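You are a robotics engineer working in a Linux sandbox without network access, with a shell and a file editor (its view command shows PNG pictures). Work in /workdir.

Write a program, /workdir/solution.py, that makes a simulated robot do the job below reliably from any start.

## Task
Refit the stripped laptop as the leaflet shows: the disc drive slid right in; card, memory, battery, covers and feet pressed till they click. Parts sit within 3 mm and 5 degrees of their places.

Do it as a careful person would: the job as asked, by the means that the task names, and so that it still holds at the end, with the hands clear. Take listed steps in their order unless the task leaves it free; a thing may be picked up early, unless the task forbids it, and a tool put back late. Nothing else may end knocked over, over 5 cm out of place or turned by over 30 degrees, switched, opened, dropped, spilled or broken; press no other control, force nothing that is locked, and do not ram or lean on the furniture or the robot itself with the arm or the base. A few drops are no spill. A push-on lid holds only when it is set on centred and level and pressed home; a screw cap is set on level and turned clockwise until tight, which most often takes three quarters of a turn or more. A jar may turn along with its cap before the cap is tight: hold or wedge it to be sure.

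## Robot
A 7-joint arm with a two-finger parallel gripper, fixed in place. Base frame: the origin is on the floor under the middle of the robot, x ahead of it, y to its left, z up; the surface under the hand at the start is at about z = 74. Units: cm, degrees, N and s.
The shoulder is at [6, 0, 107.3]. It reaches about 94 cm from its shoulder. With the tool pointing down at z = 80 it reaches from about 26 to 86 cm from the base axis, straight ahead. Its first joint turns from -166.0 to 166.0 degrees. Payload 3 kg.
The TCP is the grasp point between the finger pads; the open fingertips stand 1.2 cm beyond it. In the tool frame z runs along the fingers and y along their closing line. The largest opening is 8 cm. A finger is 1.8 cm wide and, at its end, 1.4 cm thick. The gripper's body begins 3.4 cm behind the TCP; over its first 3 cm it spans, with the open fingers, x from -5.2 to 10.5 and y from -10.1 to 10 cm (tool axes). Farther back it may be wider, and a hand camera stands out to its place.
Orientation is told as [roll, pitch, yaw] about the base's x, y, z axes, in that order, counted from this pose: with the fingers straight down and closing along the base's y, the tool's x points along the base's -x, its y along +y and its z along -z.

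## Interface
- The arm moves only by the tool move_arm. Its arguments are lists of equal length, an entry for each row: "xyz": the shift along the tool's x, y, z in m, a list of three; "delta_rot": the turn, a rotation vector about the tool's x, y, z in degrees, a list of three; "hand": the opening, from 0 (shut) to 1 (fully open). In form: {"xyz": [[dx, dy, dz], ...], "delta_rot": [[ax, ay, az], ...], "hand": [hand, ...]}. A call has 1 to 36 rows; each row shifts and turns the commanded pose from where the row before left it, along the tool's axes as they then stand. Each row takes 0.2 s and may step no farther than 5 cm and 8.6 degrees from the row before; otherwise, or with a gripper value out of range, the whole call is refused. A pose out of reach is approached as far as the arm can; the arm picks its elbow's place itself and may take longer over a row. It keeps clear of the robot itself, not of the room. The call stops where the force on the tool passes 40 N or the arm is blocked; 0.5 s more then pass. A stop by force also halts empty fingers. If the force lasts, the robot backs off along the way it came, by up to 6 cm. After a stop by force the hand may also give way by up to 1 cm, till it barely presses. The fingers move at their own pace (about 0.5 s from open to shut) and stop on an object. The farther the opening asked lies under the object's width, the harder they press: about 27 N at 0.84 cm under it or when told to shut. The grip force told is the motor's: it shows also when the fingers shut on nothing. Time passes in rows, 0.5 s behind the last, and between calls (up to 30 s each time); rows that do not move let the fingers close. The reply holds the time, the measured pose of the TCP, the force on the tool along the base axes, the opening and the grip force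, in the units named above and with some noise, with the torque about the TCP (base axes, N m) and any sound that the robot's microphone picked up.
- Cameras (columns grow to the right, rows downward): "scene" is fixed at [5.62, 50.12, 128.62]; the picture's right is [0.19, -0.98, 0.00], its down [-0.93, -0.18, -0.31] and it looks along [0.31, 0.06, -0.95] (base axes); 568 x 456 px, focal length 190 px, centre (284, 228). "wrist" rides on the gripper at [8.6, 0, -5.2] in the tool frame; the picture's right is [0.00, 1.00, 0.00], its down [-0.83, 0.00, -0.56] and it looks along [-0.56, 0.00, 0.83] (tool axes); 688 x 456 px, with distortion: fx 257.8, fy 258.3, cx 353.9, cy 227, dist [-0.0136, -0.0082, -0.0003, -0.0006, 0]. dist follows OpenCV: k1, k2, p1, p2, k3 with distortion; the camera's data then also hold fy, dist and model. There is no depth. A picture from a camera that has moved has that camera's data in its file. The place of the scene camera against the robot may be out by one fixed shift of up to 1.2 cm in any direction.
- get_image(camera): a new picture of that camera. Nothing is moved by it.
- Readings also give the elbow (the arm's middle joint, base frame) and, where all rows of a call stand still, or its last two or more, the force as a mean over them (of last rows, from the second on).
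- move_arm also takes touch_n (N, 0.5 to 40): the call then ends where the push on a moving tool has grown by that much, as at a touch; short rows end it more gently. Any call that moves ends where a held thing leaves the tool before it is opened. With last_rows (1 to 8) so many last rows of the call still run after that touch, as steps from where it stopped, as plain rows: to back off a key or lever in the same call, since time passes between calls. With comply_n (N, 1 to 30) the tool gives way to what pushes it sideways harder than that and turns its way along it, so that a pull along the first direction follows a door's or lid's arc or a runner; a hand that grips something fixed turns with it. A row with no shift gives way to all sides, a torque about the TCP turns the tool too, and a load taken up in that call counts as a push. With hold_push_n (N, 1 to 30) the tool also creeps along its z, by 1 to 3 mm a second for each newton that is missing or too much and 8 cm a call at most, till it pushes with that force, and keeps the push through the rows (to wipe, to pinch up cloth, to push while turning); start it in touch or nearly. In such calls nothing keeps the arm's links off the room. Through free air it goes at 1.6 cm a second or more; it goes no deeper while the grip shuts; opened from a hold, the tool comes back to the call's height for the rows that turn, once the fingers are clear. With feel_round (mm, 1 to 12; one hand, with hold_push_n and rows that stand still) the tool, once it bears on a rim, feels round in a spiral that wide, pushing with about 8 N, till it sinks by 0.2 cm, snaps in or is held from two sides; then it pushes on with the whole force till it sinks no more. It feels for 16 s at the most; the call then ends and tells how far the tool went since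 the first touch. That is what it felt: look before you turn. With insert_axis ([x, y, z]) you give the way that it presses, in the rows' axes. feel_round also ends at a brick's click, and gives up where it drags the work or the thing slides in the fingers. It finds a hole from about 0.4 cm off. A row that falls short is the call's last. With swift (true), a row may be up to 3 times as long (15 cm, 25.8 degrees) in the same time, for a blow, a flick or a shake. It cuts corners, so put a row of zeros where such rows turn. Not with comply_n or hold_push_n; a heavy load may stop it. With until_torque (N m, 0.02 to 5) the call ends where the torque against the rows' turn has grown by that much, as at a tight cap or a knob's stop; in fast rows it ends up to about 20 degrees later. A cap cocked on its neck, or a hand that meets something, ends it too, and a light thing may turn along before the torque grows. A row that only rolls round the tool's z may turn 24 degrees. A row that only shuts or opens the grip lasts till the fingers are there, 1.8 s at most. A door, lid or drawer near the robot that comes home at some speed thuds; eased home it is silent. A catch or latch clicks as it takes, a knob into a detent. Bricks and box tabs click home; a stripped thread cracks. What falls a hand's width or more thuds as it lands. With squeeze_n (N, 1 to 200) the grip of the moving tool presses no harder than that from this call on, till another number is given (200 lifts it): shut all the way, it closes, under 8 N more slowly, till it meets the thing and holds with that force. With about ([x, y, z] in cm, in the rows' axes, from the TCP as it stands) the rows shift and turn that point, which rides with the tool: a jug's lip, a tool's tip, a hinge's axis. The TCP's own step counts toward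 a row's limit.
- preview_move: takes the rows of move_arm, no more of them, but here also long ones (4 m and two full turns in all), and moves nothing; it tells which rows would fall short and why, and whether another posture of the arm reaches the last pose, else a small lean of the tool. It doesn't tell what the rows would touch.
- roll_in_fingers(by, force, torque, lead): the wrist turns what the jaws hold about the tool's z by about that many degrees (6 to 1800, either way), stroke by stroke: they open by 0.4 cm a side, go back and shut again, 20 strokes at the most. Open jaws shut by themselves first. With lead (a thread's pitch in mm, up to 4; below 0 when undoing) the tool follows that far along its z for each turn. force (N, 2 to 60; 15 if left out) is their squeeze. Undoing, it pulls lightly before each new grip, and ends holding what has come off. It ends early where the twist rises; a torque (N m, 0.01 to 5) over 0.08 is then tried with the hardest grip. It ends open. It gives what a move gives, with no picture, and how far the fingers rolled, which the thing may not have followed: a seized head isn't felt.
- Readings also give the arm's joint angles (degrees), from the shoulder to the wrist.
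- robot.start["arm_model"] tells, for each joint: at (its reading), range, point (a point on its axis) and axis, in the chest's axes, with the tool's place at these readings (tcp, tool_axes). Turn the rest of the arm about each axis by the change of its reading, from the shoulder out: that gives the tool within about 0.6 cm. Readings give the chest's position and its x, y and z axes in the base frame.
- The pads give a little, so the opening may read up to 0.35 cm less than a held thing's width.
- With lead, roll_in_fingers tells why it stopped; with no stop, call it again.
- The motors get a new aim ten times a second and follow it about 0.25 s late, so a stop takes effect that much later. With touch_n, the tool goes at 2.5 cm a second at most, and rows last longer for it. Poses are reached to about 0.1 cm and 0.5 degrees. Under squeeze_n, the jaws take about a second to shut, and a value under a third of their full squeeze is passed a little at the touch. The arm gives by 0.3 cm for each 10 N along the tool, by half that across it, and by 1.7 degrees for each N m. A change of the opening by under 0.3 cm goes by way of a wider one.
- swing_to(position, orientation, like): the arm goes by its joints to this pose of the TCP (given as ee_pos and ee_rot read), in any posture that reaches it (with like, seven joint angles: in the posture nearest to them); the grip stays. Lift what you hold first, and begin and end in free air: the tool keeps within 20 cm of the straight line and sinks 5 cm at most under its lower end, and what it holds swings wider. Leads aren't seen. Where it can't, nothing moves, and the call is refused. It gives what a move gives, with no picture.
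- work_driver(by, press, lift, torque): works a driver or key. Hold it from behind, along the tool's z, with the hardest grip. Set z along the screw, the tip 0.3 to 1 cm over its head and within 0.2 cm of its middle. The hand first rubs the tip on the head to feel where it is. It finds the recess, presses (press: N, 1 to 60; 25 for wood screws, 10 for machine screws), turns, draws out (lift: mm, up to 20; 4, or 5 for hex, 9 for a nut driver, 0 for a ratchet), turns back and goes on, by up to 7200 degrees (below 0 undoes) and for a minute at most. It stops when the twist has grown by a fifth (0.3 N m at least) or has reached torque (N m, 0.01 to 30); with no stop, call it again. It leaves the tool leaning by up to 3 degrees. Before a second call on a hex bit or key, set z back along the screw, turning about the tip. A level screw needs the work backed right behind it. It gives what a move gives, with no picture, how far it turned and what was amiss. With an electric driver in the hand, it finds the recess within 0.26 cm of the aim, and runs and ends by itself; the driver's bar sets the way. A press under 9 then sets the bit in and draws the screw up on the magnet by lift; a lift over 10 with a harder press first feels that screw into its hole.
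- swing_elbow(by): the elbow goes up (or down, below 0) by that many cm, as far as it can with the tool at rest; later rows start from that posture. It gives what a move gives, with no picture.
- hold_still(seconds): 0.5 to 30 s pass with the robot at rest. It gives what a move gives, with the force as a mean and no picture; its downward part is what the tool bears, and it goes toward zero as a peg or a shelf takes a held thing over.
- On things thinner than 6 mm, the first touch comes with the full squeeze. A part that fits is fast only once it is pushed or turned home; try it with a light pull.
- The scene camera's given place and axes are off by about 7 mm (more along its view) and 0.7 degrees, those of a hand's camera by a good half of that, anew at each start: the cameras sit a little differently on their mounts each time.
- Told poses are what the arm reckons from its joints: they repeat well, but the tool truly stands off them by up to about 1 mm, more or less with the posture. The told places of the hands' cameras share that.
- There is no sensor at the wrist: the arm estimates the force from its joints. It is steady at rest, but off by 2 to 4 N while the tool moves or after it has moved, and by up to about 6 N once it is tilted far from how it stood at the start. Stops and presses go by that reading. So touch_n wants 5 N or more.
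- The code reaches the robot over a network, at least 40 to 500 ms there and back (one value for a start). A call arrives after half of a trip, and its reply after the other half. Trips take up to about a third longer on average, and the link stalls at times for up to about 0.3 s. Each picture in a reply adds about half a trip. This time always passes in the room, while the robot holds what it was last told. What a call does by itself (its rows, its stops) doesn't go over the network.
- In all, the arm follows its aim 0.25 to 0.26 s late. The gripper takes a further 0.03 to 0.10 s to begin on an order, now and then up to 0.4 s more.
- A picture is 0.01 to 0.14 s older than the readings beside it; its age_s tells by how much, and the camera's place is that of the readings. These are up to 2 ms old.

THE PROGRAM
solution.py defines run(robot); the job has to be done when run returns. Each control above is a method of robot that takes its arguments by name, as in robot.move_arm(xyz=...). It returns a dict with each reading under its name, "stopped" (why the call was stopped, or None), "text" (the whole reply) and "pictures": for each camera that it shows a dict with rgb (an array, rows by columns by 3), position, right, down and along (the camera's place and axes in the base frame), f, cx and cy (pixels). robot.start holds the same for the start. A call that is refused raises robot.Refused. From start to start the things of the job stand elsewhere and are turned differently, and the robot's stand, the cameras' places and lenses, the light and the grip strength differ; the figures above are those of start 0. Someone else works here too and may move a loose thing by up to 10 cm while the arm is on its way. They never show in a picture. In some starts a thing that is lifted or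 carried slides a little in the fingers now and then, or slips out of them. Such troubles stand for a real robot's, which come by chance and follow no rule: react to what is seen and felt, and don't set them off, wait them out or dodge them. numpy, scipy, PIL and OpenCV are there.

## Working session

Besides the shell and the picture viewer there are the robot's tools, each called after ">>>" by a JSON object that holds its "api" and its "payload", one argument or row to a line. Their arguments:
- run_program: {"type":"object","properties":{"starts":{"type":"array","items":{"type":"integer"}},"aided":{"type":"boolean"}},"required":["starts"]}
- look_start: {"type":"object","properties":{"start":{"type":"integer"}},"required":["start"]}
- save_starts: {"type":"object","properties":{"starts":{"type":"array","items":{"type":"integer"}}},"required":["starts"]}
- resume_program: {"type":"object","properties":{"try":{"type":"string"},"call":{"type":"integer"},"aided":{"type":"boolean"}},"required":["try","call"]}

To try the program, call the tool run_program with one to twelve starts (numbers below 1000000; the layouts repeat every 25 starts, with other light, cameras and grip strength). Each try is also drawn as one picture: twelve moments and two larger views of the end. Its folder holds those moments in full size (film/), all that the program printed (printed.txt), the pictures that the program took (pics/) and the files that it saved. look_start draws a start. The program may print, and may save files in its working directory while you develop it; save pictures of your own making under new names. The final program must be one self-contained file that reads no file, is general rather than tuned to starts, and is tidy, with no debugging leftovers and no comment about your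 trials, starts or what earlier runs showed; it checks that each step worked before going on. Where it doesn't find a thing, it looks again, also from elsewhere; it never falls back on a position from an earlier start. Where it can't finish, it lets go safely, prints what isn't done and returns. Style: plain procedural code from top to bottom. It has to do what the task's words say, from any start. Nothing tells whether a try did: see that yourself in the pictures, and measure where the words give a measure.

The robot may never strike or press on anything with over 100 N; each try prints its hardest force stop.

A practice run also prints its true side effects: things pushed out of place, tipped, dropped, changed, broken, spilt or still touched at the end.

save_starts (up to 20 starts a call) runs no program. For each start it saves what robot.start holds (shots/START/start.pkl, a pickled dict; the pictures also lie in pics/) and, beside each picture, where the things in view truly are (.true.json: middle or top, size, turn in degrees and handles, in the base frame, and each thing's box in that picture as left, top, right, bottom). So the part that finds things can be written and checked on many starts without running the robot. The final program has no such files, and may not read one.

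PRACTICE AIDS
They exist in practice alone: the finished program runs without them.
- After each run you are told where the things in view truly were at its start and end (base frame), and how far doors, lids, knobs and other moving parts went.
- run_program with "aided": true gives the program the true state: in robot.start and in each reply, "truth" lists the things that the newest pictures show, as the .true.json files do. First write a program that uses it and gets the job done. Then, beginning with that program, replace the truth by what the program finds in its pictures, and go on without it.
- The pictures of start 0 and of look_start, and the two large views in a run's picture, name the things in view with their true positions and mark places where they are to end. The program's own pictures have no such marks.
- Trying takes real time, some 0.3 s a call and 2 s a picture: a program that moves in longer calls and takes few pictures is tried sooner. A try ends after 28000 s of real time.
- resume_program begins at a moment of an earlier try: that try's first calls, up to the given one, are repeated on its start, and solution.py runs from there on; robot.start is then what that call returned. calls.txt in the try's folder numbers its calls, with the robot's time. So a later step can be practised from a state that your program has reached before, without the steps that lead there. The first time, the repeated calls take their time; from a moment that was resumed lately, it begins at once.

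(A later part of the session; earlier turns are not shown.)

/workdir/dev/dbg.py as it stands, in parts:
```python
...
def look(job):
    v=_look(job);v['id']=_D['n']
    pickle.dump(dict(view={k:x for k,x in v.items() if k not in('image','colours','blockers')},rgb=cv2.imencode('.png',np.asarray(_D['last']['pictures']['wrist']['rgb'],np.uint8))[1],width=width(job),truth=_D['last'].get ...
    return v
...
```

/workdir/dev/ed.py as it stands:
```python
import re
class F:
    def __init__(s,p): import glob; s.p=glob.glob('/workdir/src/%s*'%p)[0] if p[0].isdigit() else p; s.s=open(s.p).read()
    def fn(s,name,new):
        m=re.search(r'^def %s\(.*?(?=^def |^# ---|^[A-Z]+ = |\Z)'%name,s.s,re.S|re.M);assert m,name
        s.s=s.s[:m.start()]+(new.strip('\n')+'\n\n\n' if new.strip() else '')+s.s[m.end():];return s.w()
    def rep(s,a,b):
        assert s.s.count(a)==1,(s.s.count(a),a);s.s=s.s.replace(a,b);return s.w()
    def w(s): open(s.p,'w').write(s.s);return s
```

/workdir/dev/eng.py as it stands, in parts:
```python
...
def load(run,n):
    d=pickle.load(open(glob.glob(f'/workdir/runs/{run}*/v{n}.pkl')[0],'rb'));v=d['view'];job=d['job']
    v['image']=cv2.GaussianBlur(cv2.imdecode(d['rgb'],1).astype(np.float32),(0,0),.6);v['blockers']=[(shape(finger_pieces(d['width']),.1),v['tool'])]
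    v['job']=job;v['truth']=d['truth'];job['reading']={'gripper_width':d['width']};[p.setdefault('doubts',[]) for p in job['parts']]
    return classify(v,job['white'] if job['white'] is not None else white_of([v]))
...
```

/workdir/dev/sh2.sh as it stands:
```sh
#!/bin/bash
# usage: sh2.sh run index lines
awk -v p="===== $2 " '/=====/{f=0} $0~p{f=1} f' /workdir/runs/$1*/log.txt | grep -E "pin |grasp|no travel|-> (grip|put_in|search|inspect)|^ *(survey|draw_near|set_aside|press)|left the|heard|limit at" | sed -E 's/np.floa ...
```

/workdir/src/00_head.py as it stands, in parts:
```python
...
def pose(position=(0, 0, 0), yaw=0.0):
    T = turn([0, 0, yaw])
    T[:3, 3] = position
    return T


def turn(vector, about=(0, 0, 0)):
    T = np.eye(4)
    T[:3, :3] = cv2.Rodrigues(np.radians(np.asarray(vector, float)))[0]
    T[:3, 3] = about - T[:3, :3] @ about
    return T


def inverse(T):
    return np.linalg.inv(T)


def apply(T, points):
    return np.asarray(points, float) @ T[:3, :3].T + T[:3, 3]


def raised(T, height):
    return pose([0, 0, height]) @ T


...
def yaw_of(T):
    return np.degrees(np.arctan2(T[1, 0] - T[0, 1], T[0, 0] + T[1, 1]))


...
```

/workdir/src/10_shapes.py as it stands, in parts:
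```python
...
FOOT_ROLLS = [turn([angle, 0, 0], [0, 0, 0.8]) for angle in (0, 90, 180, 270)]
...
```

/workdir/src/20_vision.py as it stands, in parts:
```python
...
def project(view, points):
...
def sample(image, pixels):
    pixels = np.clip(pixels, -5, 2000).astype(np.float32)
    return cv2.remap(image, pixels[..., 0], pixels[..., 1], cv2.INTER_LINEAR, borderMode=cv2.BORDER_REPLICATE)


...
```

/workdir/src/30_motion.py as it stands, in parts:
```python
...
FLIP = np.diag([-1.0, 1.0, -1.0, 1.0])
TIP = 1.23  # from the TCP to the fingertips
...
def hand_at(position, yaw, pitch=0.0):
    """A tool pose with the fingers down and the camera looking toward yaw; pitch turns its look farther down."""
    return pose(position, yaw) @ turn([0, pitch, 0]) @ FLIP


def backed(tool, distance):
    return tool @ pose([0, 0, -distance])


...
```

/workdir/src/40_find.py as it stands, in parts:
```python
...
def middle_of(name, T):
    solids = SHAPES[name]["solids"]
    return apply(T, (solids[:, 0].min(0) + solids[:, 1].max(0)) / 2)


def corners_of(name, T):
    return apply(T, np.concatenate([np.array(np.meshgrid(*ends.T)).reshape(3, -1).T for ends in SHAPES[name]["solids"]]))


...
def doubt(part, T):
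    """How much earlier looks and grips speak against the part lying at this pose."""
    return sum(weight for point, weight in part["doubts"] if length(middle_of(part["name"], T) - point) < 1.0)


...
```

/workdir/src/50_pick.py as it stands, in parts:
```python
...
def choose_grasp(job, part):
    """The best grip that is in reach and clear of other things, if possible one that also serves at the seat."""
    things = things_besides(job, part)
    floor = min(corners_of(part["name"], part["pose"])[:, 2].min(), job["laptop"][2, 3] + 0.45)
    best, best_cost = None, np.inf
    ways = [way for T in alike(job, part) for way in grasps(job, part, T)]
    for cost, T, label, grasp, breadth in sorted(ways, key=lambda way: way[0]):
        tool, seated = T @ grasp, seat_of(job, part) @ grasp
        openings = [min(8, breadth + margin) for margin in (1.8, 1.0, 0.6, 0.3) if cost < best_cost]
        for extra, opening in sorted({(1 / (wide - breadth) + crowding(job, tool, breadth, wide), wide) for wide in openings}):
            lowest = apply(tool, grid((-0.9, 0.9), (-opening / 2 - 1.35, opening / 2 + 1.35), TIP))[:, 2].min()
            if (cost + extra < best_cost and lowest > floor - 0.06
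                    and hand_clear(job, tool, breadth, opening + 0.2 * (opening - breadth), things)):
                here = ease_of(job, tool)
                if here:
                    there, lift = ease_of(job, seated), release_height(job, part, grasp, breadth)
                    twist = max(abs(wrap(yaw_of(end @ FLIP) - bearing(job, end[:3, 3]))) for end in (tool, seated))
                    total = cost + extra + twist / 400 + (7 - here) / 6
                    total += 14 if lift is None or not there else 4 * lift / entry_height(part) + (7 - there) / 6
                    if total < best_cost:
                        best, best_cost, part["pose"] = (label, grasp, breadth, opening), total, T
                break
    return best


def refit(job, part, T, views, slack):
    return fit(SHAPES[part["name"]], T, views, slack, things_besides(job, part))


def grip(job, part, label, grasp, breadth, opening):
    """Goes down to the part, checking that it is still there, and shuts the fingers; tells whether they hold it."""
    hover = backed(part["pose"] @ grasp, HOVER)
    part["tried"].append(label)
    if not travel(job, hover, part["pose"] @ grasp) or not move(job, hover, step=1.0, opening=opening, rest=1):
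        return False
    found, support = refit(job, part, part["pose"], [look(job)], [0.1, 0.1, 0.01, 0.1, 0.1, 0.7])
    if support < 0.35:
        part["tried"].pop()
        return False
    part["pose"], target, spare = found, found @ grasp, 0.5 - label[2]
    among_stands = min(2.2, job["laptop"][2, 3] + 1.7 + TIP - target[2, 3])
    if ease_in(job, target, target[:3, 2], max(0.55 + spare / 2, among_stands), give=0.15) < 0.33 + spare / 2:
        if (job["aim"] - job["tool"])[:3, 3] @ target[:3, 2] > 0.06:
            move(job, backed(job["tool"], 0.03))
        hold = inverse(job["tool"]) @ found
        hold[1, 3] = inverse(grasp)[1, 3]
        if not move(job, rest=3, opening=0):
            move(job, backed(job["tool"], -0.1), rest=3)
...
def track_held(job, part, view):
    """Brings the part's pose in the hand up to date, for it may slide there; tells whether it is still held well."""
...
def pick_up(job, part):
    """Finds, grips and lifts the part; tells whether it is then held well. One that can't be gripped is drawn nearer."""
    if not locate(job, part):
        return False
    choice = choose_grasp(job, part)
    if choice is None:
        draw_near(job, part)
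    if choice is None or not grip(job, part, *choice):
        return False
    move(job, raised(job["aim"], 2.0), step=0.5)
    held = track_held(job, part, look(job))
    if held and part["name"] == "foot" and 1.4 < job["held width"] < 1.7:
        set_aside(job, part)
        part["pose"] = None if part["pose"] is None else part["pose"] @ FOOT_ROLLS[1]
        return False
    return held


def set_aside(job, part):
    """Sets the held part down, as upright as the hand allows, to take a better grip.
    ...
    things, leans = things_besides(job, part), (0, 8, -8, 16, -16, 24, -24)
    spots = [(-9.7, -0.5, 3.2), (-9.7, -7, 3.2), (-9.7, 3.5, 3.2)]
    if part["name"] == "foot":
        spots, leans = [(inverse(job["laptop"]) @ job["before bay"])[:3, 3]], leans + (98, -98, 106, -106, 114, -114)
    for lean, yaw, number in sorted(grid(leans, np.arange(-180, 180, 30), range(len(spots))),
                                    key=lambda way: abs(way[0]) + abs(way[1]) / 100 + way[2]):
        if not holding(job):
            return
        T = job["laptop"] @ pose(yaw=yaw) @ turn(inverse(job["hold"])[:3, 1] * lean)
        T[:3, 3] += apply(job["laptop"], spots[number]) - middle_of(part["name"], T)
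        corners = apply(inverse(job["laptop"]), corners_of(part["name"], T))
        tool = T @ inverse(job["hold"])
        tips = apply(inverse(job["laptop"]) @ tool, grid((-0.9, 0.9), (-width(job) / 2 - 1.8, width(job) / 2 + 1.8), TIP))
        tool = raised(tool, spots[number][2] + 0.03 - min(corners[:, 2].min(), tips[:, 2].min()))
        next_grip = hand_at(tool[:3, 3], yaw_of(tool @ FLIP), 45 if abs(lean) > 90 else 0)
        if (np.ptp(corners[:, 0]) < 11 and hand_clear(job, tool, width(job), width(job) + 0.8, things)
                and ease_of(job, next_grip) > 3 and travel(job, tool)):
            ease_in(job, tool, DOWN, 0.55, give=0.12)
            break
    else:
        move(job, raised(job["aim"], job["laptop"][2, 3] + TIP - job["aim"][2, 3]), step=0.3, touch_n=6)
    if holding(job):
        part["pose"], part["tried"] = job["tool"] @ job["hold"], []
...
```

```bash
cd /workdir && python3 - <<'E'
exec(open('dev/ed.py').read())
F('50').rep('''    found, support = refit(job, part, part["pose"], [look(job)], [0.1, 0.1, 0.01, 0.1, 0.1, 0.7])
    if support < 0.35:
        part["tried"].pop()
        return False
''','''    views, slack = [look(job)], [0.1, 0.1, 0.01, 0.1, 0.1, 0.7]
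    found, support = refit(job, part, part["pose"], views, slack)
    if part["name"] == "foot":
        support = max(support, refit(job, part, found @ FOOT_ROLLS[1], views, slack)[1])
    if support < 0.35 - doubt(part, found):
        part["tried"].pop()
        part["doubts"].append((middle_of(part["name"], found), 0.08))
        return False
''')
F('50').rep('''    held = track_held(job, part, look(job))
    if held and part["name"] == "foot" and 1.4 < job["held width"] < 1.7:
        set_aside(job, part)
        part["pose"] = None if part["pose"] is None else part["pose"] @ FOOT_ROLLS[1]
        return False
    return held
''','''    if part["name"] == "foot" and 1.4 < job["held width"] < 1.7:
        job["hold"] = job["hold"] @ FOOT_ROLLS[1]
    return track_held(job, part, look(job))
''')
F('50').rep('''        T = job["laptop"] @ pose(yaw=yaw) @ turn(inverse(job["hold"])[:3, 1] * lean)
''','''        closing = inverse(job["hold"])[:3, 1]
        T = job["laptop"] @ pose(yaw=yaw) @ turn([90 * (abs(closing[2]) > 0.8), 0, 0]) @ turn(closing * lean)
''')
F('50').rep('''next_grip = hand_at(tool[:3, 3], yaw_of(tool @ FLIP), 45 if abs(lean) > 90 else 0)''','''next_grip = backed(hand_at(middle_of(part["name"], raised(T, 1)), yaw_of(tool @ FLIP), 50 * (abs(lean) > 90)), TIP)''')
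F('50').rep('''    floor = min(corners_of(part["name"], part["pose"])[:, 2].min(), job["laptop"][2, 3] + 0.45)
''','''    floor = corners_of(part["name"], part["pose"])[:, 2].min()
    if part["name"] != "foot":
        floor = min(floor, job["laptop"][2, 3] + 0.45)
''')
E
dev/sh2.sh 039_start136 11 14 | cut -c1-100;  awk '/===== 11/{f=1} /===== 12/{f=0} f' runs/039_start136/log.txt | grep -E "refit|ease_in" | cut -c1-100
cat > /tmp/a.py <<'E'
exec(open('/workdir/dev/eng.py').read())
import re
J={int(f.split('/')[1].split('start')[1])%25:f for f in sorted(glob.glob('runs/03[01369]*/job0_*'))}
for lay,f in sorted(J.items()):
    run=f.split('/')[1];job=pickle.load(open(f,'rb'))
    ns=sorted(n for n in (int(re.findall(r'v(\d+)',g)[-1]) for g in glob.glob(f'runs/{run}/v*.pkl')) if n<=job['n'])
    v=load(run,ns[-4]);x,y=np.meshgrid(np.arange(-10,10,.5),np.arange(-16,-30,-.2));P=apply(job['laptop'],np.stack([x,y,0*x],-1))
    im=np.log(sample(v['image'],project(v,P))+5);d=np.median(np.linalg.norm(im-im[0],axis=2),axis=1)
    print(lay,round(y[np.argmax(d>.5),0],1),end='; ')
print('hover supports')
S={}
for f in glob.glob('runs/03[01369]*/log.txt'):
    for sec in open(f).read().split('===== ')[1:]:
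        S.setdefault(int(sec.split()[0]),[]).extend(float(x) for x in re.findall(r'\ngrip .*\n(?:.*\n){1,5}? *-> refit \(\[.*\],([0-9.]+)',sec))
for k in sorted(S): print(k,sorted(S[k])[:16 if k>10 else 5])
E
python3 /tmp/a.py
```

```text
 pin foot ([23.26 23.64 -0.09 -0.24 -0.26 129.32],0.59) (v574,v579)
grasp ((3, (0.0), (0.0)), '[23.26 23.63 1.76 0.02 -0.35 84.32]', 4.45, 'lift', (0.0))
-> grip False
 pin foot ([17.6 23.92 -0.01 0.12 -0.11 131.58],0.66) (v601,v606)
 -> search True
 pin foot ([17.62 23.95 -0.04 -0.12 -0. 130.03],0.59) (v612,v617)
grasp ((3, (0.0), (0.0)), '[17.62 23.94 1.81 -0.08 -0.09 85.03]', 4.45, 'lift', (0.0))
-> grip False
 pin foot ([17.61 23.95 -0.07 0.34 -0.17 -49.84],0.60) (v628,v633)
grasp ((3, (0.0), (0.0)), '[17.6 23.95 1.78 -0.36 -0.12 85.16]', 4.45, 'lift', (0.0))
-> grip False
 pin foot ([17.59 23.97 -0.11 0.61 -0.41 -49.41],0.60) (v644,v649)
grasp ((3, (0.0), (0.0)), '[17.57 23.96 1.74 -0.72 -0.15 85.59]', 4.45, 'lift', (0.0))
-> grip True
  -> refit ([ 23.27  23.64  -0.09   0.24   0.26 -50.69],0.02)
  -> refit ([ 17.64  23.91  -0.04   0.12   0.   -49.94],0.25)
  -> refit ([ 17.63  23.94  -0.07   0.34  -0.17 -49.74],0.28)
  -> refit ([ 17.64  23.98  -0.11   0.61  -0.41 -49.44],0.36)
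  ease_in [17.62 23.98  1.74 -0.72 -0.15 85.56] (np.float64(1.1920974441288337),) left 0.07
  ease_in [ 13.56   8.74   4.67   0.06   1.37 135.94] (0.8, np.float64(-0.28)) left -0.14
0 -20.0; 1 -20.0; 2 -19.8; 3 -20.0; 4 -20.0; 5 -16.0; 6 -20.0; 7 -19.8; 8 -20.0; 9 -20.0; 10 -20.0; 11 -20.0; 12 -20.0; 13 -20.0; 14 -20.0; 15 -20.0; 16 -20.0; 17 -21.2; 18 -20.0; 19 -20.0; 20 -20.0; 21 -19.0; 22 -19.8; 23 -19.8; 24 -20.0; hover supports
0 [0.1, 0.64, 0.7, 0.71, 0.72]
1 [0.56, 0.56, 0.57, 0.58, 0.59]
2 [0.35, 0.39, 0.39, 0.39, 0.41]
3 [0.69, 0.71, 0.71, 0.72, 0.74]
4 [0.73, 0.74, 0.77, 0.77, 0.77]
5 [0.01, 0.7, 0.71, 0.73, 0.74]
6 [0.64, 0.71, 0.74, 0.75, 0.76]
7 []
8 [0.22, 0.82, 0.83, 0.84, 0.85]
9 [0.57, 0.57, 0.58, 0.61, 0.61]
10 [0.04, 0.7, 0.7, 0.71, 0.72]
11 [0.01, 0.01, 0.02, 0.05, 0.25, 0.28, 0.36, 0.46, 0.47, 0.49, 0.5, 0.51, 0.51, 0.51, 0.52, 0.52]
12 [0.0, 0.03, 0.2, 0.26, 0.27, 0.27, 0.27, 0.28, 0.29, 0.3, 0.32, 0.32, 0.36, 0.36, 0.37, 0.38]
```

```bash
cd /workdir && wc -l src/*.py && cat dev/mk.sh dev/mkd.sh && cat src/00_head.py src/40_find.py
```

```text
   70 src/00_head.py
  230 src/10_shapes.py
   96 src/20_vision.py
  175 src/25_colour.py
  315 src/30_motion.py
  301 src/40_find.py
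  231 src/50_pick.py
  124 src/60_place.py
   89 src/70_drive.py
   16 src/90_run.py
 1647 total
#!/bin/bash
cd /workdir; cat src/*.py "$@" > solution.py; python3 -m py_compile solution.py; date
#!/bin/bash
cd /workdir; cat src/*.py dev/dbg.py > solution.py; echo "$1" >> solution.py; python3 -m py_compile solution.py; date
"""Refits the stripped laptop in the order of its leaflet.

Lengths are in cm, angles in degrees, and poses are 4 x 4 matrices in the base frame. The laptop's frame lies on the
bench under its middle, with x to the right and y toward the battery bay, as in the leaflet's view from above. A part's
frame lies in its underside and has the laptop's axes once the part is fitted.
"""
import cv2
import numpy as np
from scipy.spatial.transform import Rotation

BENCH = 74.0  # the height of the bench, roughly
TRIES = 14  # for each part


# ---------------------------------------------------------------- poses

def pose(position=(0, 0, 0), yaw=0.0):
    T = turn([0, 0, yaw])
    T[:3, 3] = position
    return T


def turn(vector, about=(0, 0, 0)):
    T = np.eye(4)
    T[:3, :3] = cv2.Rodrigues(np.radians(np.asarray(vector, float)))[0]
    T[:3, 3] = about - T[:3, :3] @ about
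    return T


def inverse(T):
    return np.linalg.inv(T)


def apply(T, points):
    return np.asarray(points, float) @ T[:3, :3].T + T[:3, 3]


def raised(T, height):
    return pose([0, 0, height]) @ T


def wrap(angle, period=360.0):
    return (angle + period / 2) % period - period / 2


def yaw_of(T):
    return np.degrees(np.arctan2(T[1, 0] - T[0, 1], T[0, 0] + T[1, 1]))


def tilt_of(T):
    return np.degrees(np.arccos(np.clip(T[2, 2], -1, 1)))


def gap(A, B):
    """The shift and the rotation vector, along the base axes, that lead from pose A to pose B."""
    return np.r_[B[:3, 3] - A[:3, 3], Rotation.from_matrix(B[:3, :3] @ A[:3, :3].T).as_rotvec(degrees=True)]


def moved(T, step):
    return pose(step[:3]) @ turn(step[3:], T[:3, 3]) @ T


def length(vector):
    return float(np.linalg.norm(vector))


def grid(*ticks):
    return np.stack(np.meshgrid(*ticks), -1).reshape(-1, len(ticks))


# ---------------------------------------------------------------- what lies where

def seat_of(job, part):
    return job["laptop"] @ part["seat"]


def at_seat(job, part):
    return length(gap(part["pose"], seat_of(job, part))[:2]) < 2


def place_of(job, part):
    return seat_of(job, part) if part["fitted"] else part["pose"]


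def parts_besides(job, part):
    return [(SHAPES[other["name"]], place_of(job, other)) for other in job["parts"]
            if other is not part and place_of(job, other) is not None]


def twins_of(job, part):
    return [(thing, T) for thing, T in parts_besides(job, part) if thing is SHAPES[part["name"]]]


def things_besides(job, part):
    return [(SHAPES["laptop"], job["laptop"])] + parts_besides(job, part)


def middle_of(name, T):
    solids = SHAPES[name]["solids"]
    return apply(T, (solids[:, 0].min(0) + solids[:, 1].max(0)) / 2)


def corners_of(name, T):
    return apply(T, np.concatenate([np.array(np.meshgrid(*ends.T)).reshape(3, -1).T for ends in SHAPES[name]["solids"]]))


def ground_under(job, part, point):
    """How high over the bench the things besides the part stand at this point."""
    heights = [0.15]
    for thing, T in things_besides(job, part):
        local = apply(inverse(T), point)
        for low, high in thing["solids"]:
            if np.all(local[:2] > low[:2] - 0.1) and np.all(local[:2] < high[:2] + 0.1):
                heights.append(apply(T, [*local[:2], high[2]])[2] - job["laptop"][2, 3])
    return max(heights)


def hand_points(narrow, wide):
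    """Points on the hand, each with the room it needs, while the fingers go between two openings."""
    fingers = np.r_[grid(np.linspace(-0.9, 0.9, 9), np.linspace(narrow / 2 + 0.03, wide / 2 + 1.47, 12), TIP, 0.0),
                    grid((-0.9, 0, 0.9), np.linspace(narrow / 2 + 0.03, wide / 2 + 1.55, 4), (0.3, -0.7), 0.0),
                    grid((-1, 0, 1), wide / 2 + 2.8, -2.4, 0.3)]
    wrist = [(7 * np.cos(a), 7 * np.sin(a), z, 1.5) for a in np.arange(12) * np.pi / 6 for z in (-15, -20, -25, -30)]
    return np.r_[fingers, fingers * [1, -1, 1, 1], grid(np.linspace(-4, 3.2, 7), np.linspace(-10, 10, 17), (-3.6, -8, -12), 0.6),
                 grid(np.linspace(7.5, 10.5, 4), np.linspace(-2.2, 2.2, 5), (-4, -8), 0.6), wrist]


def hand_clear(job, tool, narrow, wide, things):
    """Whether the hand at this pose keeps off the bench, the leaflet and the things, and out from under them."""
    points = hand_points(narrow, wide)
    points, room = apply(tool, points[:, :3]), points[:, 3]
    if np.any(points[:, 2] - 1.5 * room < job["laptop"][2, 3] - 0.1):
        return False
    if job["leaflet"] is not None:
        x, y, z = apply(inverse(job["leaflet"]), points).T
        if np.any((np.abs(x) < 21.4 + room) & (y < 30 + room) & (z < 0.4 + room)):
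            return False
    for thing, T in things:
        local = apply(inverse(T), points)[:, None]
        low, high = thing["solids"][:, 0] - [0, 0, 2], thing["solids"][:, 1]
        if np.any(np.minimum(local - low, high - local).min(2) > -room[:, None]):
            return False
    return True


def look_at(job, point, side=0.0, height=CRUISE, pitch=0.0):
    """A view of the point from as nearly over it as the hand can go, turned by side from the arm's direction."""
    toward, attempts = bearing(job, point), 0
    for ahead, left, extra in sorted(grid(np.arange(-18, 16, 3), np.arange(-9, 10, 3), (0, -30, 30)),
                                     key=lambda place: length(place / [1, 1, 5])):
        position = apply(pose([point[0], point[1], job["laptop"][2, 3] + height], toward), [ahead, left, 0])
        tool = hand_at(position, toward + side + extra, pitch)
        x, y, z = apply(inverse(tool @ job["mount"]), point)
        if (33.5 < radius(job, backed(tool, 21)[:3, 3]) < 76 and abs(x) < 0.7 * z and -0.55 * z < y < 0.6 * z
                and hand_clear(job, raised(tool, -1), 8, 8, [])):
            attempts += 1
            if travel(job, tool) or attempts == 3:
                break
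    move(job, rest=1, opening=None if holding(job) else 8)
    return look(job)


def find_laptop(job):
    """Finds the laptop in the room's picture or by looking round, and calibrates the hand's camera on it."""
    laptop, level, bounds = SHAPES["laptop"], pose([0, 0, BENCH + 3.2]), (-60, 105, -100, 100)
    scene = make_view(job["robot"].start["pictures"]["scene"])
    plan = chart([classify(scene, white_of([scene]))], level, bounds, 0.7)
    plan["layers"][np.linalg.norm(plan["points"][..., :2], axis=2) < 24] = 0
    hints = [T for _, T in candidates(laptop, plan, 6) if 25 < radius(job, T[:3, 3]) < 75][:2]
    places = [(bearing(job, T[:3, 3]), np.clip(radius(job, T[:3, 3]) - 4, 40, 52), side) for T in hints for side in (0, 35)]
    places += [(bearing(job, job["tool"][:3, 3]) + turned, 46, 0) for turned in (0, 35, -35, 70, -70, 105, -105)]
    for toward, distance, side in places:
        if not travel(job, hand_at(apply(pose([*job["shoulder"][:2], BENCH + 18], toward), [distance, 0, 0]), toward + side, 12)):
            continue
        views = [look(job)]
        roughs = [T for _, T in candidates(laptop, chart(views, level, bounds, 0.7), 1)] + hints
        roughs = [colour_fit(laptop, T, views, [0.7, 0.7, 0.1, 0.1, 0.1, 3]) for T in roughs]
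        guesses = [T @ pose(yaw=yaw) for T in roughs for yaw in (0, -2, 2)]
        found, support, colours = best_fit(laptop, guesses, views, [0.8, 0.8, 0.8, 0.5, 0.5, 2])
        if support > 0.4 and colours > 0.55:
            break
    else:
        return False
    job["laptop"] = pose([*found[:2, 3], BENCH], yaw_of(found))
    for point, side in (([7, -3, 0], -80), ([5, -2, 0], 0), ([1, -3, 0], 80)):
        views.append(look_at(job, apply(job["laptop"], point), side, 9))
    mount_from_fingers(job, views)
    job["laptop"] = best_fit(laptop, [job["laptop"]], views, [1.2, 1.2, 0.5, 0.05, 0.05, 2])[0]
    views[0] = look_at(job, job["laptop"][:3, 3], 0, 15, 20)
    job["laptop"] = calibrate(job, views, job["laptop"])
    job["views"], job["before bay"] = views, job["laptop"] @ pose(BEFORE_BAY)
    return True


def track_laptop(job, views, nudged=True):
    """Brings the laptop's pose up to date, for it lies loose on the bench; gives the share of its edges found there."""
    laptop, blockers = dict(SHAPES["laptop"]), parts_besides(job, None)
    for part in job["parts"]:
        if part["fitted"] and part["name"] == "vented cover":
            laptop["points"] = np.r_[laptop["points"], apply(part["seat"], SHAPES[part["name"]]["points"])]
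            laptop["tangents"] = np.r_[laptop["tangents"], SHAPES[part["name"]]["tangents"]]
    found, support = fit(laptop, job["laptop"], views, [0.3, 0.3, 0.03, 0.01, 0.01, 1], blockers)
    if nudged and support < 0.62:
        guesses = [job["laptop"] @ pose(yaw=yaw) for yaw in np.arange(-6, 6.1, 1.5)]
        other, better, _ = best_fit(laptop, guesses, views, [1.5, 1.5, 0.03, 0.01, 0.01, 2], blockers)
        if better > support + 0.03:
            found, support = other, better
    if support > 0.45:
        job["laptop"] = pose(found[:3, 3], yaw_of(found))
    return support


def follow_laptop(job):
    """Seeks the laptop again from higher up, by its dark outline, where it may have been moved; tells whether it was found."""
    old, views = job["laptop"], [look_at(job, job["laptop"][:3, 3], side, 17, 15) for side in (-30, 30)]
    for view in views if holding(job) else []:
        view["blockers"].append((SHAPES[job["held"]["name"]], view["tool"] @ job["hold"]))
        classify(view, job["white"])
    if track_laptop(job, views, False) > 0.6:
        return True
    for spread in (6, 2):
        job["laptop"] = colour_fit(shape(PIECES["laptop"][:1]), job["laptop"], views, [spread, spread, 0.01, 0.01, 0.01, 2 * spread])
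    if track_laptop(job, views) > 0.5:
        return True
    job["laptop"] = old
    return False


def find_leaflet(job, views):
    leaflet, lean = SHAPES["leaflet"], turn([63, 0, 0])
    poses = np.array([job["laptop"] @ pose([x, y, 0], yaw) @ lean
                      for x, y, yaw in grid(np.arange(-24, 25, 1.5), np.arange(14, 42), (-5, 0, 5))])
    rough = colour_fit(leaflet, poses[np.argmax(likeness(leaflet, poses, views))], views, [1, 1, 0.01, 0.1, 0.1, 4])
    guesses = [moved(rough, [0, 0, 0, 0, 0, yaw]) for yaw in np.arange(-5, 5.1, 0.7)]
    found, _, colours = best_fit(leaflet, guesses, views, [1.2, 1.2, 0.01, 0.03, 0.03, 3])
    if colours > 0.62:
        job["leaflet"] = found
    return colours > 0.62


def pin_down(job, part, T, views):
    """The part's exact pose near T, and how sure that is: about 0.7 for a good match, under 0.45 for none."""
    name, middle = part["name"], middle_of(part["name"], T)
    beneath = ground_under(job, part, middle)
    thing = in_clutter(SHAPES[name]) if beneath > 0.5 else SHAPES[name]
    views = sorted(views, key=lambda view: -in_sight(view, apply(T, thing["points"]), []).mean()
                   / length(view["camera"][:3, 3] - middle))[:3]
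    if name == "foot":
        lies = (np.eye(4), pose([0, 0.8, 0.7]) @ turn([90, 0, 0]), pose([-0.8, 0, 1.2]) @ turn([0, 90, 0]))
        on_stand = beneath < 0.5 and middle[2] > job["laptop"][2, 3] + 1.8
        ground = job["laptop"][2, 3] + (1.4 if on_stand else beneath)
        guesses = [pose([*middle[:2], ground], yaw) @ lie for yaw in range(0, 180, 12) for lie in lies]
        guesses += [T] * int(0.1 < middle[2] - ground < 1.6)
        slack = [1.0, 1.0, 0.2, 0.5, 0.5, 8]
    else:
        tilts = np.clip(55 / np.ptp(thing["points"], axis=0)[1::-1], 6 if beneath > 0.5 else 4, 15)
        turns = range(0, TURNS.get(name, 360), {"processor": 90, "card": 90, "drive": 45}.get(name, 180))
        spread = np.array([0.5, 0.5, 0.6, tilts.mean(), tilts.mean(), 10])
        guesses = [T] + [colour_fit(thing, turn(T[:3, 2] * yaw, middle) @ T, views, spread) for yaw in turns]
        best = guesses[np.argmax(likeness(thing, np.array(guesses), views))]
        for lean in ((0, 0), (2, 0), (-2, 0), (0, 2), (0, -2)):
            leaning = pose(middle_of(name, best), yaw_of(best)) @ turn([*tilts * lean, 0]) @ pose(-middle_of(name, np.eye(4)))
            guesses.append(colour_fit(thing, leaning, views, spread / 2))
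        slack = [0.4, 0.4, 0.4, tilts.max() / 2, tilts.max() / 2, 5]
    found, support, colours = best_fit(thing, guesses, views, slack, things_besides(job, part))
    if name == "foot":
        found = max((found @ roll for roll in FOOT_ROLLS), key=lambda other: round(other[:3, 2] @ T[:3, 2]))
    middle = middle_of(name, found)
    taken = any(length((middle - middle_of(name, twin))[:2]) < 1.3 for _, twin in twins_of(job, part))
    if taken or not -0.2 < middle[2] - job["laptop"][2, 3] < 5.4:
        return found, 0.0
    return found, support ** 0.65 * colours ** 0.35


def doubt(part, T):
    """How much earlier looks and grips speak against the part lying at this pose."""
    return sum(weight for point, weight in part["doubts"] if length(middle_of(part["name"], T) - point) < 1.0)


def find_part(job, part, views, cluttered=False, best=0.45):
    """Seeks the part in the views: on the free bench, leaving out what other things account for, or else on top of them.

    It takes a find that is surer than the best so far, and tells how sure the best is then.
    """
    name, thing = part["name"], in_clutter(SHAPES[part["name"]]) if cluttered else SHAPES[part["name"]]
    known = [] if job["leaflet"] is None else [(SHAPES["leaflet"], job["leaflet"])]
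    unexplained = without(views, known + (twins_of(job, part) if cluttered else things_besides(job, part)))
    roughs = []
    for height in (1.8, 3.0) if cluttered else (0.2 if name in ("foot", "battery") else 1.2,):
        plan = chart(unexplained, raised(job["laptop"], height + thing["spots"][0][0][0, 2]), (-66, 56, -24, 42), 0.3)
        roughs += candidates(thing, plan, 16 if name == "foot" else 5)
    for score, rough in sorted(roughs, key=lambda rough: -rough[0]):
        if score > 0.25 and best < 0.68:
            found, sure = pin_down(job, part, rough, views)
            sure -= 0.05 * cluttered + doubt(part, found)
            if sure > best:
                part["pose"], best = found, sure
    return best


def survey(job, side=0.0):
    """Looks the bench over, on all sides of the laptop, and finds the leaflet on the way; gives the views."""
    views = job.pop("views", []) + [look_at(job, apply(job["laptop"], [0, 6, 0]), side, 14)]
    job["white"] = white_of(views) if job["white"] is None else job["white"]
    views = [classify(view, job["white"]) for view in views]
    if not find_leaflet(job, views) and job["leaflet"] is None:
        views += [look_at(job, apply(job["laptop"], [x, 4, 0]), -x, 16, -8) for x in (-12, 12)]
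        find_leaflet(job, views)
    for x, y, pitch in ((-28, 6, 10), (-44, -8, 15), (0, -14, 25), (30, -10, 20), (41, -4, 20), (33, 9, 8)):
        views.append(look_at(job, apply(job["laptop"], [x, y, 0]), side, 14, pitch))
    find_leaflet(job, views)
    return views


def find_parts(job):
    """Finds the loose parts; first those large ones whose markings could pass for small parts."""
    views = survey(job)
    for part in sorted(job["parts"], key=lambda part: ("drive", "vented cover", part["name"]).index(part["name"])):
        find_part(job, part, views)


def search(job, part, near):
    """Looks for a part that isn't where it was: first round that point, then over the whole bench from two sides."""
    part["pose"], sure = None, 0.42
    for side in (None, -25, 25):
        views = survey(job, side) if side else [look_at(job, near, turned, 13, 20) for turned in (-35, 35)]
        for cluttered in (False, True):
            sure = find_part(job, part, views, cluttered, sure)
            if sure > 0.57:
                return True
    return part["pose"] is not None


def stand_edges(job, views, point):
    """Points on the top edges of the blue stands round this point: sharp steps on which two views agree at that height."""
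    x, y = np.meshgrid(np.arange(-12, 12, 0.1), np.arange(-12, 12, 0.1))
    points = apply(pose([*point[:2], job["laptop"][2, 3] + 1.3], yaw_of(job["laptop"])), np.stack([x, y, 0 * x], -1))
    steps = []
    for view in views:
        pixels = project(view, points)
        blue = cv2.erode(sample(view["colours"][..., COLOURS.index("blue")].copy(), pixels), np.ones((7, 7))) > 120
        for slope, size in zip(np.gradient(np.log(sample(view["image"], pixels)[..., 2] + 60)), ((9, 1), (1, 9))):
            slope, across = np.abs(cv2.blur(slope, size)), np.ones(size)
            sharp = (slope - 1.5 * cv2.morphologyEx(slope, cv2.MORPH_OPEN, across)) * blue
            crest = cv2.dilate(sharp * (slope == cv2.dilate(slope, across[:3, :3])), np.ones((3, 3)))
            steps.append(cv2.erode(crest, across[:5, :5].T))
    _, pieces, sizes, _ = cv2.connectedComponentsWithStats(np.uint8(np.minimum(steps[:2], steps[2:]).max(0) > 0.007))
    return points[(pieces > 0) & (sizes[pieces, cv2.CC_STAT_AREA] > 15)]


def locate(job, part):
    """Measures a loose part's pose in two close views, searching for it if need be; tells whether it was found.

    A weak match will do where the part has been put, or where a search has led back to.
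    """
    for _ in range(3):
        if part["pose"] is None and not search(job, part, job["tool"][:3, 3]):
            return False
        middle = middle_of(part["name"], part["pose"])
        faint = part["name"] == "foot" and ground_under(job, part, middle) > 0.5
        height = 12 if faint else np.clip(np.ptp(SHAPES[part["name"]]["points"][:, 0]), CRUISE, 12)
        views = [look_at(job, middle, side, height, 2 * (height - CRUISE)) for side in (-40, 40)]
        part["pose"], sure = pin_down(job, part, part["pose"], views)
        if sure > (0.4 if part["placed"] and at_seat(job, part) else 0.45 if doubt(part, part["pose"]) else 0.55):
            job["stands"] = stand_edges(job, views, middle)
            return True
        part["pose"] = None
        part["doubts"].append((middle, min(0.15, 0.57 - sure)))
    return False
```

```bash
cd /workdir && cat src/50_pick.py
```

```text
# ---------------------------------------------------------------- picking up

def ease_of(job, tool):
    """How easily the arm brings the tool down to this pose: from 0, not at all, to 7."""
    hover = backed(tool, HOVER)
    return posture(job, *way_down(job, hover, CRUISE), hover, tool)[1]


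def alike(job, part):
    """The poses that the part may as well be taken to lie in: the one turned least from its seat, and more for a foot."""
    off = wrap(yaw_of(part["pose"]) - yaw_of(job["laptop"]))
    poses = [part["pose"] @ pose(yaw=wrap(off, TURNS.get(part["name"], 360)) - off)]
    if part["name"] == "foot":
        poses.append(poses[0] @ pose(yaw=180))
        if 45 < tilt_of(part["pose"]) < 135 and not part["placed"]:
            poses += [T @ FOOT_ROLLS[2] for T in poses]
    return poses


def entry_height(part):
    """A height over the seat at which the part is clear of the seat's walls."""
    return 2.1 if part["name"] == "battery" else 1.0 if part["name"] == "disk" else 0.8


def room_to_open(job, part, tool, breadth, margin):
    """Whether fingers that hold the part at this pose can open by the margin, with room to spare from other parts."""
    return (hand_clear(job, raised(tool, -0.02), breadth, breadth + margin, [(SHAPES["laptop"], job["laptop"])])
            and hand_clear(job, raised(tool, -0.08), breadth - 0.3, breadth + margin + 0.6, parts_besides(job, part)))


def release_height(job, part, grasp, breadth, margin=0.3):
    """How far over its seat the fingers have room to let go of the part; None if they can't bring it near enough."""
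    for lift in np.arange(0, 1.3, 0.04):
        if room_to_open(job, part, raised(seat_of(job, part) @ grasp, lift), breadth, margin):
            return lift
    return None


def grasps(job, part, T):
    """Ways to grip the part at this pose: each with a cost, the pose, a label, the tool's pose in its frame, and the width.

    A part is carried in a full grip; one that lies at its seat is better taken by the fingertips, to set it deeper.
    """
    ways, inverted = [], part["name"] == "foot" and tilt_of(T) > 135
    depth_cost, leeway = 1 if at_seat(job, part) and not inverted else 10, LEEWAY.get(part["name"], 0)
    for rank, (x, y, tip, yaw, breadth) in enumerate(GRIPS[part["name"]]):
        for flip, short, aside in grid((0, 180), (0, 0.25, 0.5), sorted({0, leeway, -leeway})):
            place = pose([x, y, 0], yaw) @ pose([aside, 0, 0], flip)
            slope = np.degrees(np.arcsin(np.clip((T @ place)[2, 1], -1, 1)))
            label = (rank, aside, short)
            failures = sum(2 * (other[:2] == label[:2]) + (other[0] == rank) + (other == label) for other in part["tried"])
            for roll in {0.0, -slope / 2, -slope} if 3 < abs(slope) < 42 else {0.0}:
                for pitch in (47, -47) if inverted else (0, 10, -10, 20, -20, 30, -30, 38, 47, -47):
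                    height = tip + short + 0.9 * abs(np.sin(np.radians(pitch))) - breadth / 2 * abs(np.sin(np.radians(roll)))
                    grasp = place @ turn([roll, 0, 0]) @ backed(hand_at([0, 0, height], 0, pitch), TIP)
                    cost = rank + abs(pitch) / 8 + abs(roll) / 4 + short * depth_cost + 4 * (aside != 0) + 1.5 * failures
                    ways.append((cost, T, label, FOOT_ROLLS[2] @ grasp if inverted else grasp, breadth))
    return ways


def crowding(job, tool, narrow, wide):
    """A cost for the edges of stands that the fingers would come down on."""
    x, y, z = apply(inverse(tool), job["stands"]).T
    return min(16, np.sum((np.abs(x) < 0.95) & (np.abs(y) > narrow / 2 + 0.1) & (np.abs(y) < wide / 2 + 1.5) & (z < TIP - 0.1)))


def choose_grasp(job, part):
    """The best grip that is in reach and clear of other things, if possible one that also serves at the seat."""
    things = things_besides(job, part)
    floor = corners_of(part["name"], part["pose"])[:, 2].min()
    if part["name"] != "foot":
        floor = min(floor, job["laptop"][2, 3] + 0.45)
    best, best_cost = None, np.inf
    ways = [way for T in alike(job, part) for way in grasps(job, part, T)]
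    for cost, T, label, grasp, breadth in sorted(ways, key=lambda way: way[0]):
        tool, seated = T @ grasp, seat_of(job, part) @ grasp
        openings = [min(8, breadth + margin) for margin in (1.8, 1.0, 0.6, 0.3) if cost < best_cost]
        for extra, opening in sorted({(1 / (wide - breadth) + crowding(job, tool, breadth, wide), wide) for wide in openings}):
            lowest = apply(tool, grid((-0.9, 0.9), (-opening / 2 - 1.35, opening / 2 + 1.35), TIP))[:, 2].min()
            if (cost + extra < best_cost and lowest > floor - 0.06
                    and hand_clear(job, tool, breadth, opening + 0.2 * (opening - breadth), things)):
                here = ease_of(job, tool)
                if here:
                    there, lift = ease_of(job, seated), release_height(job, part, grasp, breadth)
                    twist = max(abs(wrap(yaw_of(end @ FLIP) - bearing(job, end[:3, 3]))) for end in (tool, seated))
                    total = cost + extra + twist / 400 + (7 - here) / 6
                    total += 14 if lift is None or not there else 4 * lift / entry_height(part) + (7 - there) / 6
                    if total < best_cost:
                        best, best_cost, part["pose"] = (label, grasp, breadth, opening), total, T
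                break
    return best


def refit(job, part, T, views, slack):
    return fit(SHAPES[part["name"]], T, views, slack, things_besides(job, part))


def grip(job, part, label, grasp, breadth, opening):
    """Goes down to the part, checking that it is still there, and shuts the fingers; tells whether they hold it."""
    hover = backed(part["pose"] @ grasp, HOVER)
    part["tried"].append(label)
    if not travel(job, hover, part["pose"] @ grasp) or not move(job, hover, step=1.0, opening=opening, rest=1):
        return False
    views, slack = [look(job)], [0.1, 0.1, 0.01, 0.1, 0.1, 0.7]
    found, support = refit(job, part, part["pose"], views, slack)
    if part["name"] == "foot":
        support = max(support, refit(job, part, found @ FOOT_ROLLS[1], views, slack)[1])
    if support < 0.35 - doubt(part, found):
        part["tried"].pop()
        part["doubts"].append((middle_of(part["name"], found), 0.08))
        return False
    part["pose"], target, spare = found, found @ grasp, 0.5 - label[2]
    among_stands = min(2.2, job["laptop"][2, 3] + 1.7 + TIP - target[2, 3])
    if ease_in(job, target, target[:3, 2], max(0.55 + spare / 2, among_stands), give=0.15) < 0.33 + spare / 2:
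        if (job["aim"] - job["tool"])[:3, 3] @ target[:3, 2] > 0.06:
            move(job, backed(job["tool"], 0.03))
        hold = inverse(job["tool"]) @ found
        hold[1, 3] = inverse(grasp)[1, 3]
        if not move(job, rest=3, opening=0):
            move(job, backed(job["tool"], -0.1), rest=3)
        if 0.75 * breadth - 0.2 < width(job) < breadth + 0.2:
            job.update({"held": part, "hold": hold, "held width": width(job), "held support": 0.5})
            part["tried"].pop()
            return True
        if width(job) < 0.2 and len(part["tried"]) > 1:
            part["doubts"].append((middle_of(part["name"], found), 0.15))
            part["pose"] = None
        move(job, rest=2, opening=opening)
    move(job, backed(job["tool"], 2.5), step=0.6)
    return False


def holding(job):
    """Whether the part is still in the fingers; if it has slipped out, its place is no longer known."""
    if job["hold"] is not None and width(job) < min(0.2, job["held width"] / 2):
        job["hold"] = job["held"]["pose"] = None
    return job["hold"] is not None


def track_held(job, part, view):
    """Brings the part's pose in the hand up to date, for it may slide there; tells whether it is still held well."""
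    if not holding(job):
        return False
    thing, axes = SHAPES[part["name"]], view["tool"][:3, :3]
    found, support = fit(thing, view["tool"] @ job["hold"], [view], [0.15, 0.08, 0.04, 0.4, 2, 1], axes=axes)
    if support < 0.8 * job["held support"]:
        guesses = [view["tool"] @ pose([x, 0, z]) @ turn([0, pitch, 0], [0, 0, 1]) @ job["hold"]
                   for x, z, pitch in grid(np.arange(-1.2, 1.3, 0.3), (-0.5, -0.25, 0, 0.25), (-24, -16, -8, 0, 8, 16, 24))]
        fits = [fit(thing, T, [view], [0.3, 0.1, 0.2, 3, 6, 2], axes=axes) for T in guesses]
        gains = [better - support - 0.012 * length(gap(found, other)[3:]) for other, better in fits]
        if max(gains) > (0.3 if part["name"] == "foot" else 0.08):
            found, support = fits[np.argmax(gains)]
    job["hold"], job["held support"], part["pose"] = inverse(view["tool"]) @ found, support, found
    return support > 0.25 and abs(width(job) - job["held width"]) < 0.7


def let_go(job):
    """Eases off, opens the fingers a little and draws them off the part."""
    if job["aim"][2, 3] < job["tool"][2, 3] - 0.15:
        move(job, raised(job["aim"], job["tool"][2, 3] - job["aim"][2, 3] - 0.08), step=0.3)
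    move(job, rest=2, opening=width(job) + 0.52)
    move(job, backed(job["aim"], 2.2), step=0.4)
    job["hold"] = None


def draw_near(job, part, distance=4.5):
    """Draws a part toward the robot, but not toward the bench's edge, with the shut fingertips on its top."""
    solids, things = SHAPES[part["name"]]["solids"], things_besides(job, part)
    tops = [[*(low + high)[:2] / 2, high[2]] for low, high in solids if high[2] > solids[:, 1, 2].max() - 0.1]
    top = min(apply(part["pose"], tops), key=lambda point: length(point - middle_of(part["name"], part["pose"])))
    toward, inward = bearing(job, top), job["laptop"][:3, 1]
    shift = -distance * pose(yaw=toward)[:3, 0]
    pull = pose(shift - inward * min(0, shift @ inward + max(0, apply(inverse(job["laptop"]), top)[1] + 6)))
    for side, pitch in grid(range(0, 360, 30), (3, 20, 40, 55)):
        tool = hand_at(top, toward + side, pitch) @ pose([0.8, 0, -TIP])
        if all(hand_clear(job, T, 0, 0, things) for T in (tool, pull @ tool)) and travel(job, tool, pull @ tool):
            move(job, rest=2, opening=0)
            ease_in(job, tool, DOWN, 0.5, -0.4, give=0.2)
            move(job, pull @ job["aim"], step=0.4, touch_n=15)
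            part["pose"] = pose((job["tool"] - tool)[:3, 3] * [1, 1, 0]) @ part["pose"]
            move(job, raised(job["tool"], 2), step=0.5)
            return


def pick_up(job, part):
    """Finds, grips and lifts the part; tells whether it is then held well. One that can't be gripped is drawn nearer."""
    if not locate(job, part):
        return False
    choice = choose_grasp(job, part)
    if choice is None:
        draw_near(job, part)
    if choice is None or not grip(job, part, *choice):
        return False
    move(job, raised(job["aim"], 2.0), step=0.5)
    if part["name"] == "foot" and 1.4 < job["held width"] < 1.7:
        job["hold"] = job["hold"] @ FOOT_ROLLS[1]
    return track_held(job, part, look(job))


def set_aside(job, part):
    """Sets the held part down, as upright as the hand allows, to take a better grip.

    It goes on the laptop's flat left half; a foot, which hardly shows there, goes on the drive's empty stand.
    """
    things, leans = things_besides(job, part), (0, 8, -8, 16, -16, 24, -24)
    spots = [(-9.7, -0.5, 3.2), (-9.7, -7, 3.2), (-9.7, 3.5, 3.2)]
    if part["name"] == "foot":
        spots, leans = [(inverse(job["laptop"]) @ job["before bay"])[:3, 3]], leans + (98, -98, 106, -106, 114, -114)
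    for lean, yaw, number in sorted(grid(leans, np.arange(-180, 180, 30), range(len(spots))),
                                    key=lambda way: abs(way[0]) + abs(way[1]) / 100 + way[2]):
        if not holding(job):
            return
        closing = inverse(job["hold"])[:3, 1]
        T = job["laptop"] @ pose(yaw=yaw) @ turn([90 * (abs(closing[2]) > 0.8), 0, 0]) @ turn(closing * lean)
        T[:3, 3] += apply(job["laptop"], spots[number]) - middle_of(part["name"], T)
        corners = apply(inverse(job["laptop"]), corners_of(part["name"], T))
        tool = T @ inverse(job["hold"])
        tips = apply(inverse(job["laptop"]) @ tool, grid((-0.9, 0.9), (-width(job) / 2 - 1.8, width(job) / 2 + 1.8), TIP))
        tool = raised(tool, spots[number][2] + 0.03 - min(corners[:, 2].min(), tips[:, 2].min()))
        next_grip = backed(hand_at(middle_of(part["name"], raised(T, 1)), yaw_of(tool @ FLIP), 50 * (abs(lean) > 90)), TIP)
        if (np.ptp(corners[:, 0]) < 11 and hand_clear(job, tool, width(job), width(job) + 0.8, things)
                and ease_of(job, next_grip) > 3 and travel(job, tool)):
            ease_in(job, tool, DOWN, 0.55, give=0.12)
            break
    else:
        move(job, raised(job["aim"], job["laptop"][2, 3] + TIP - job["aim"][2, 3]), step=0.3, touch_n=6)
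    if holding(job):
        part["pose"], part["tried"] = job["tool"] @ job["hold"], []
        let_go(job)
```

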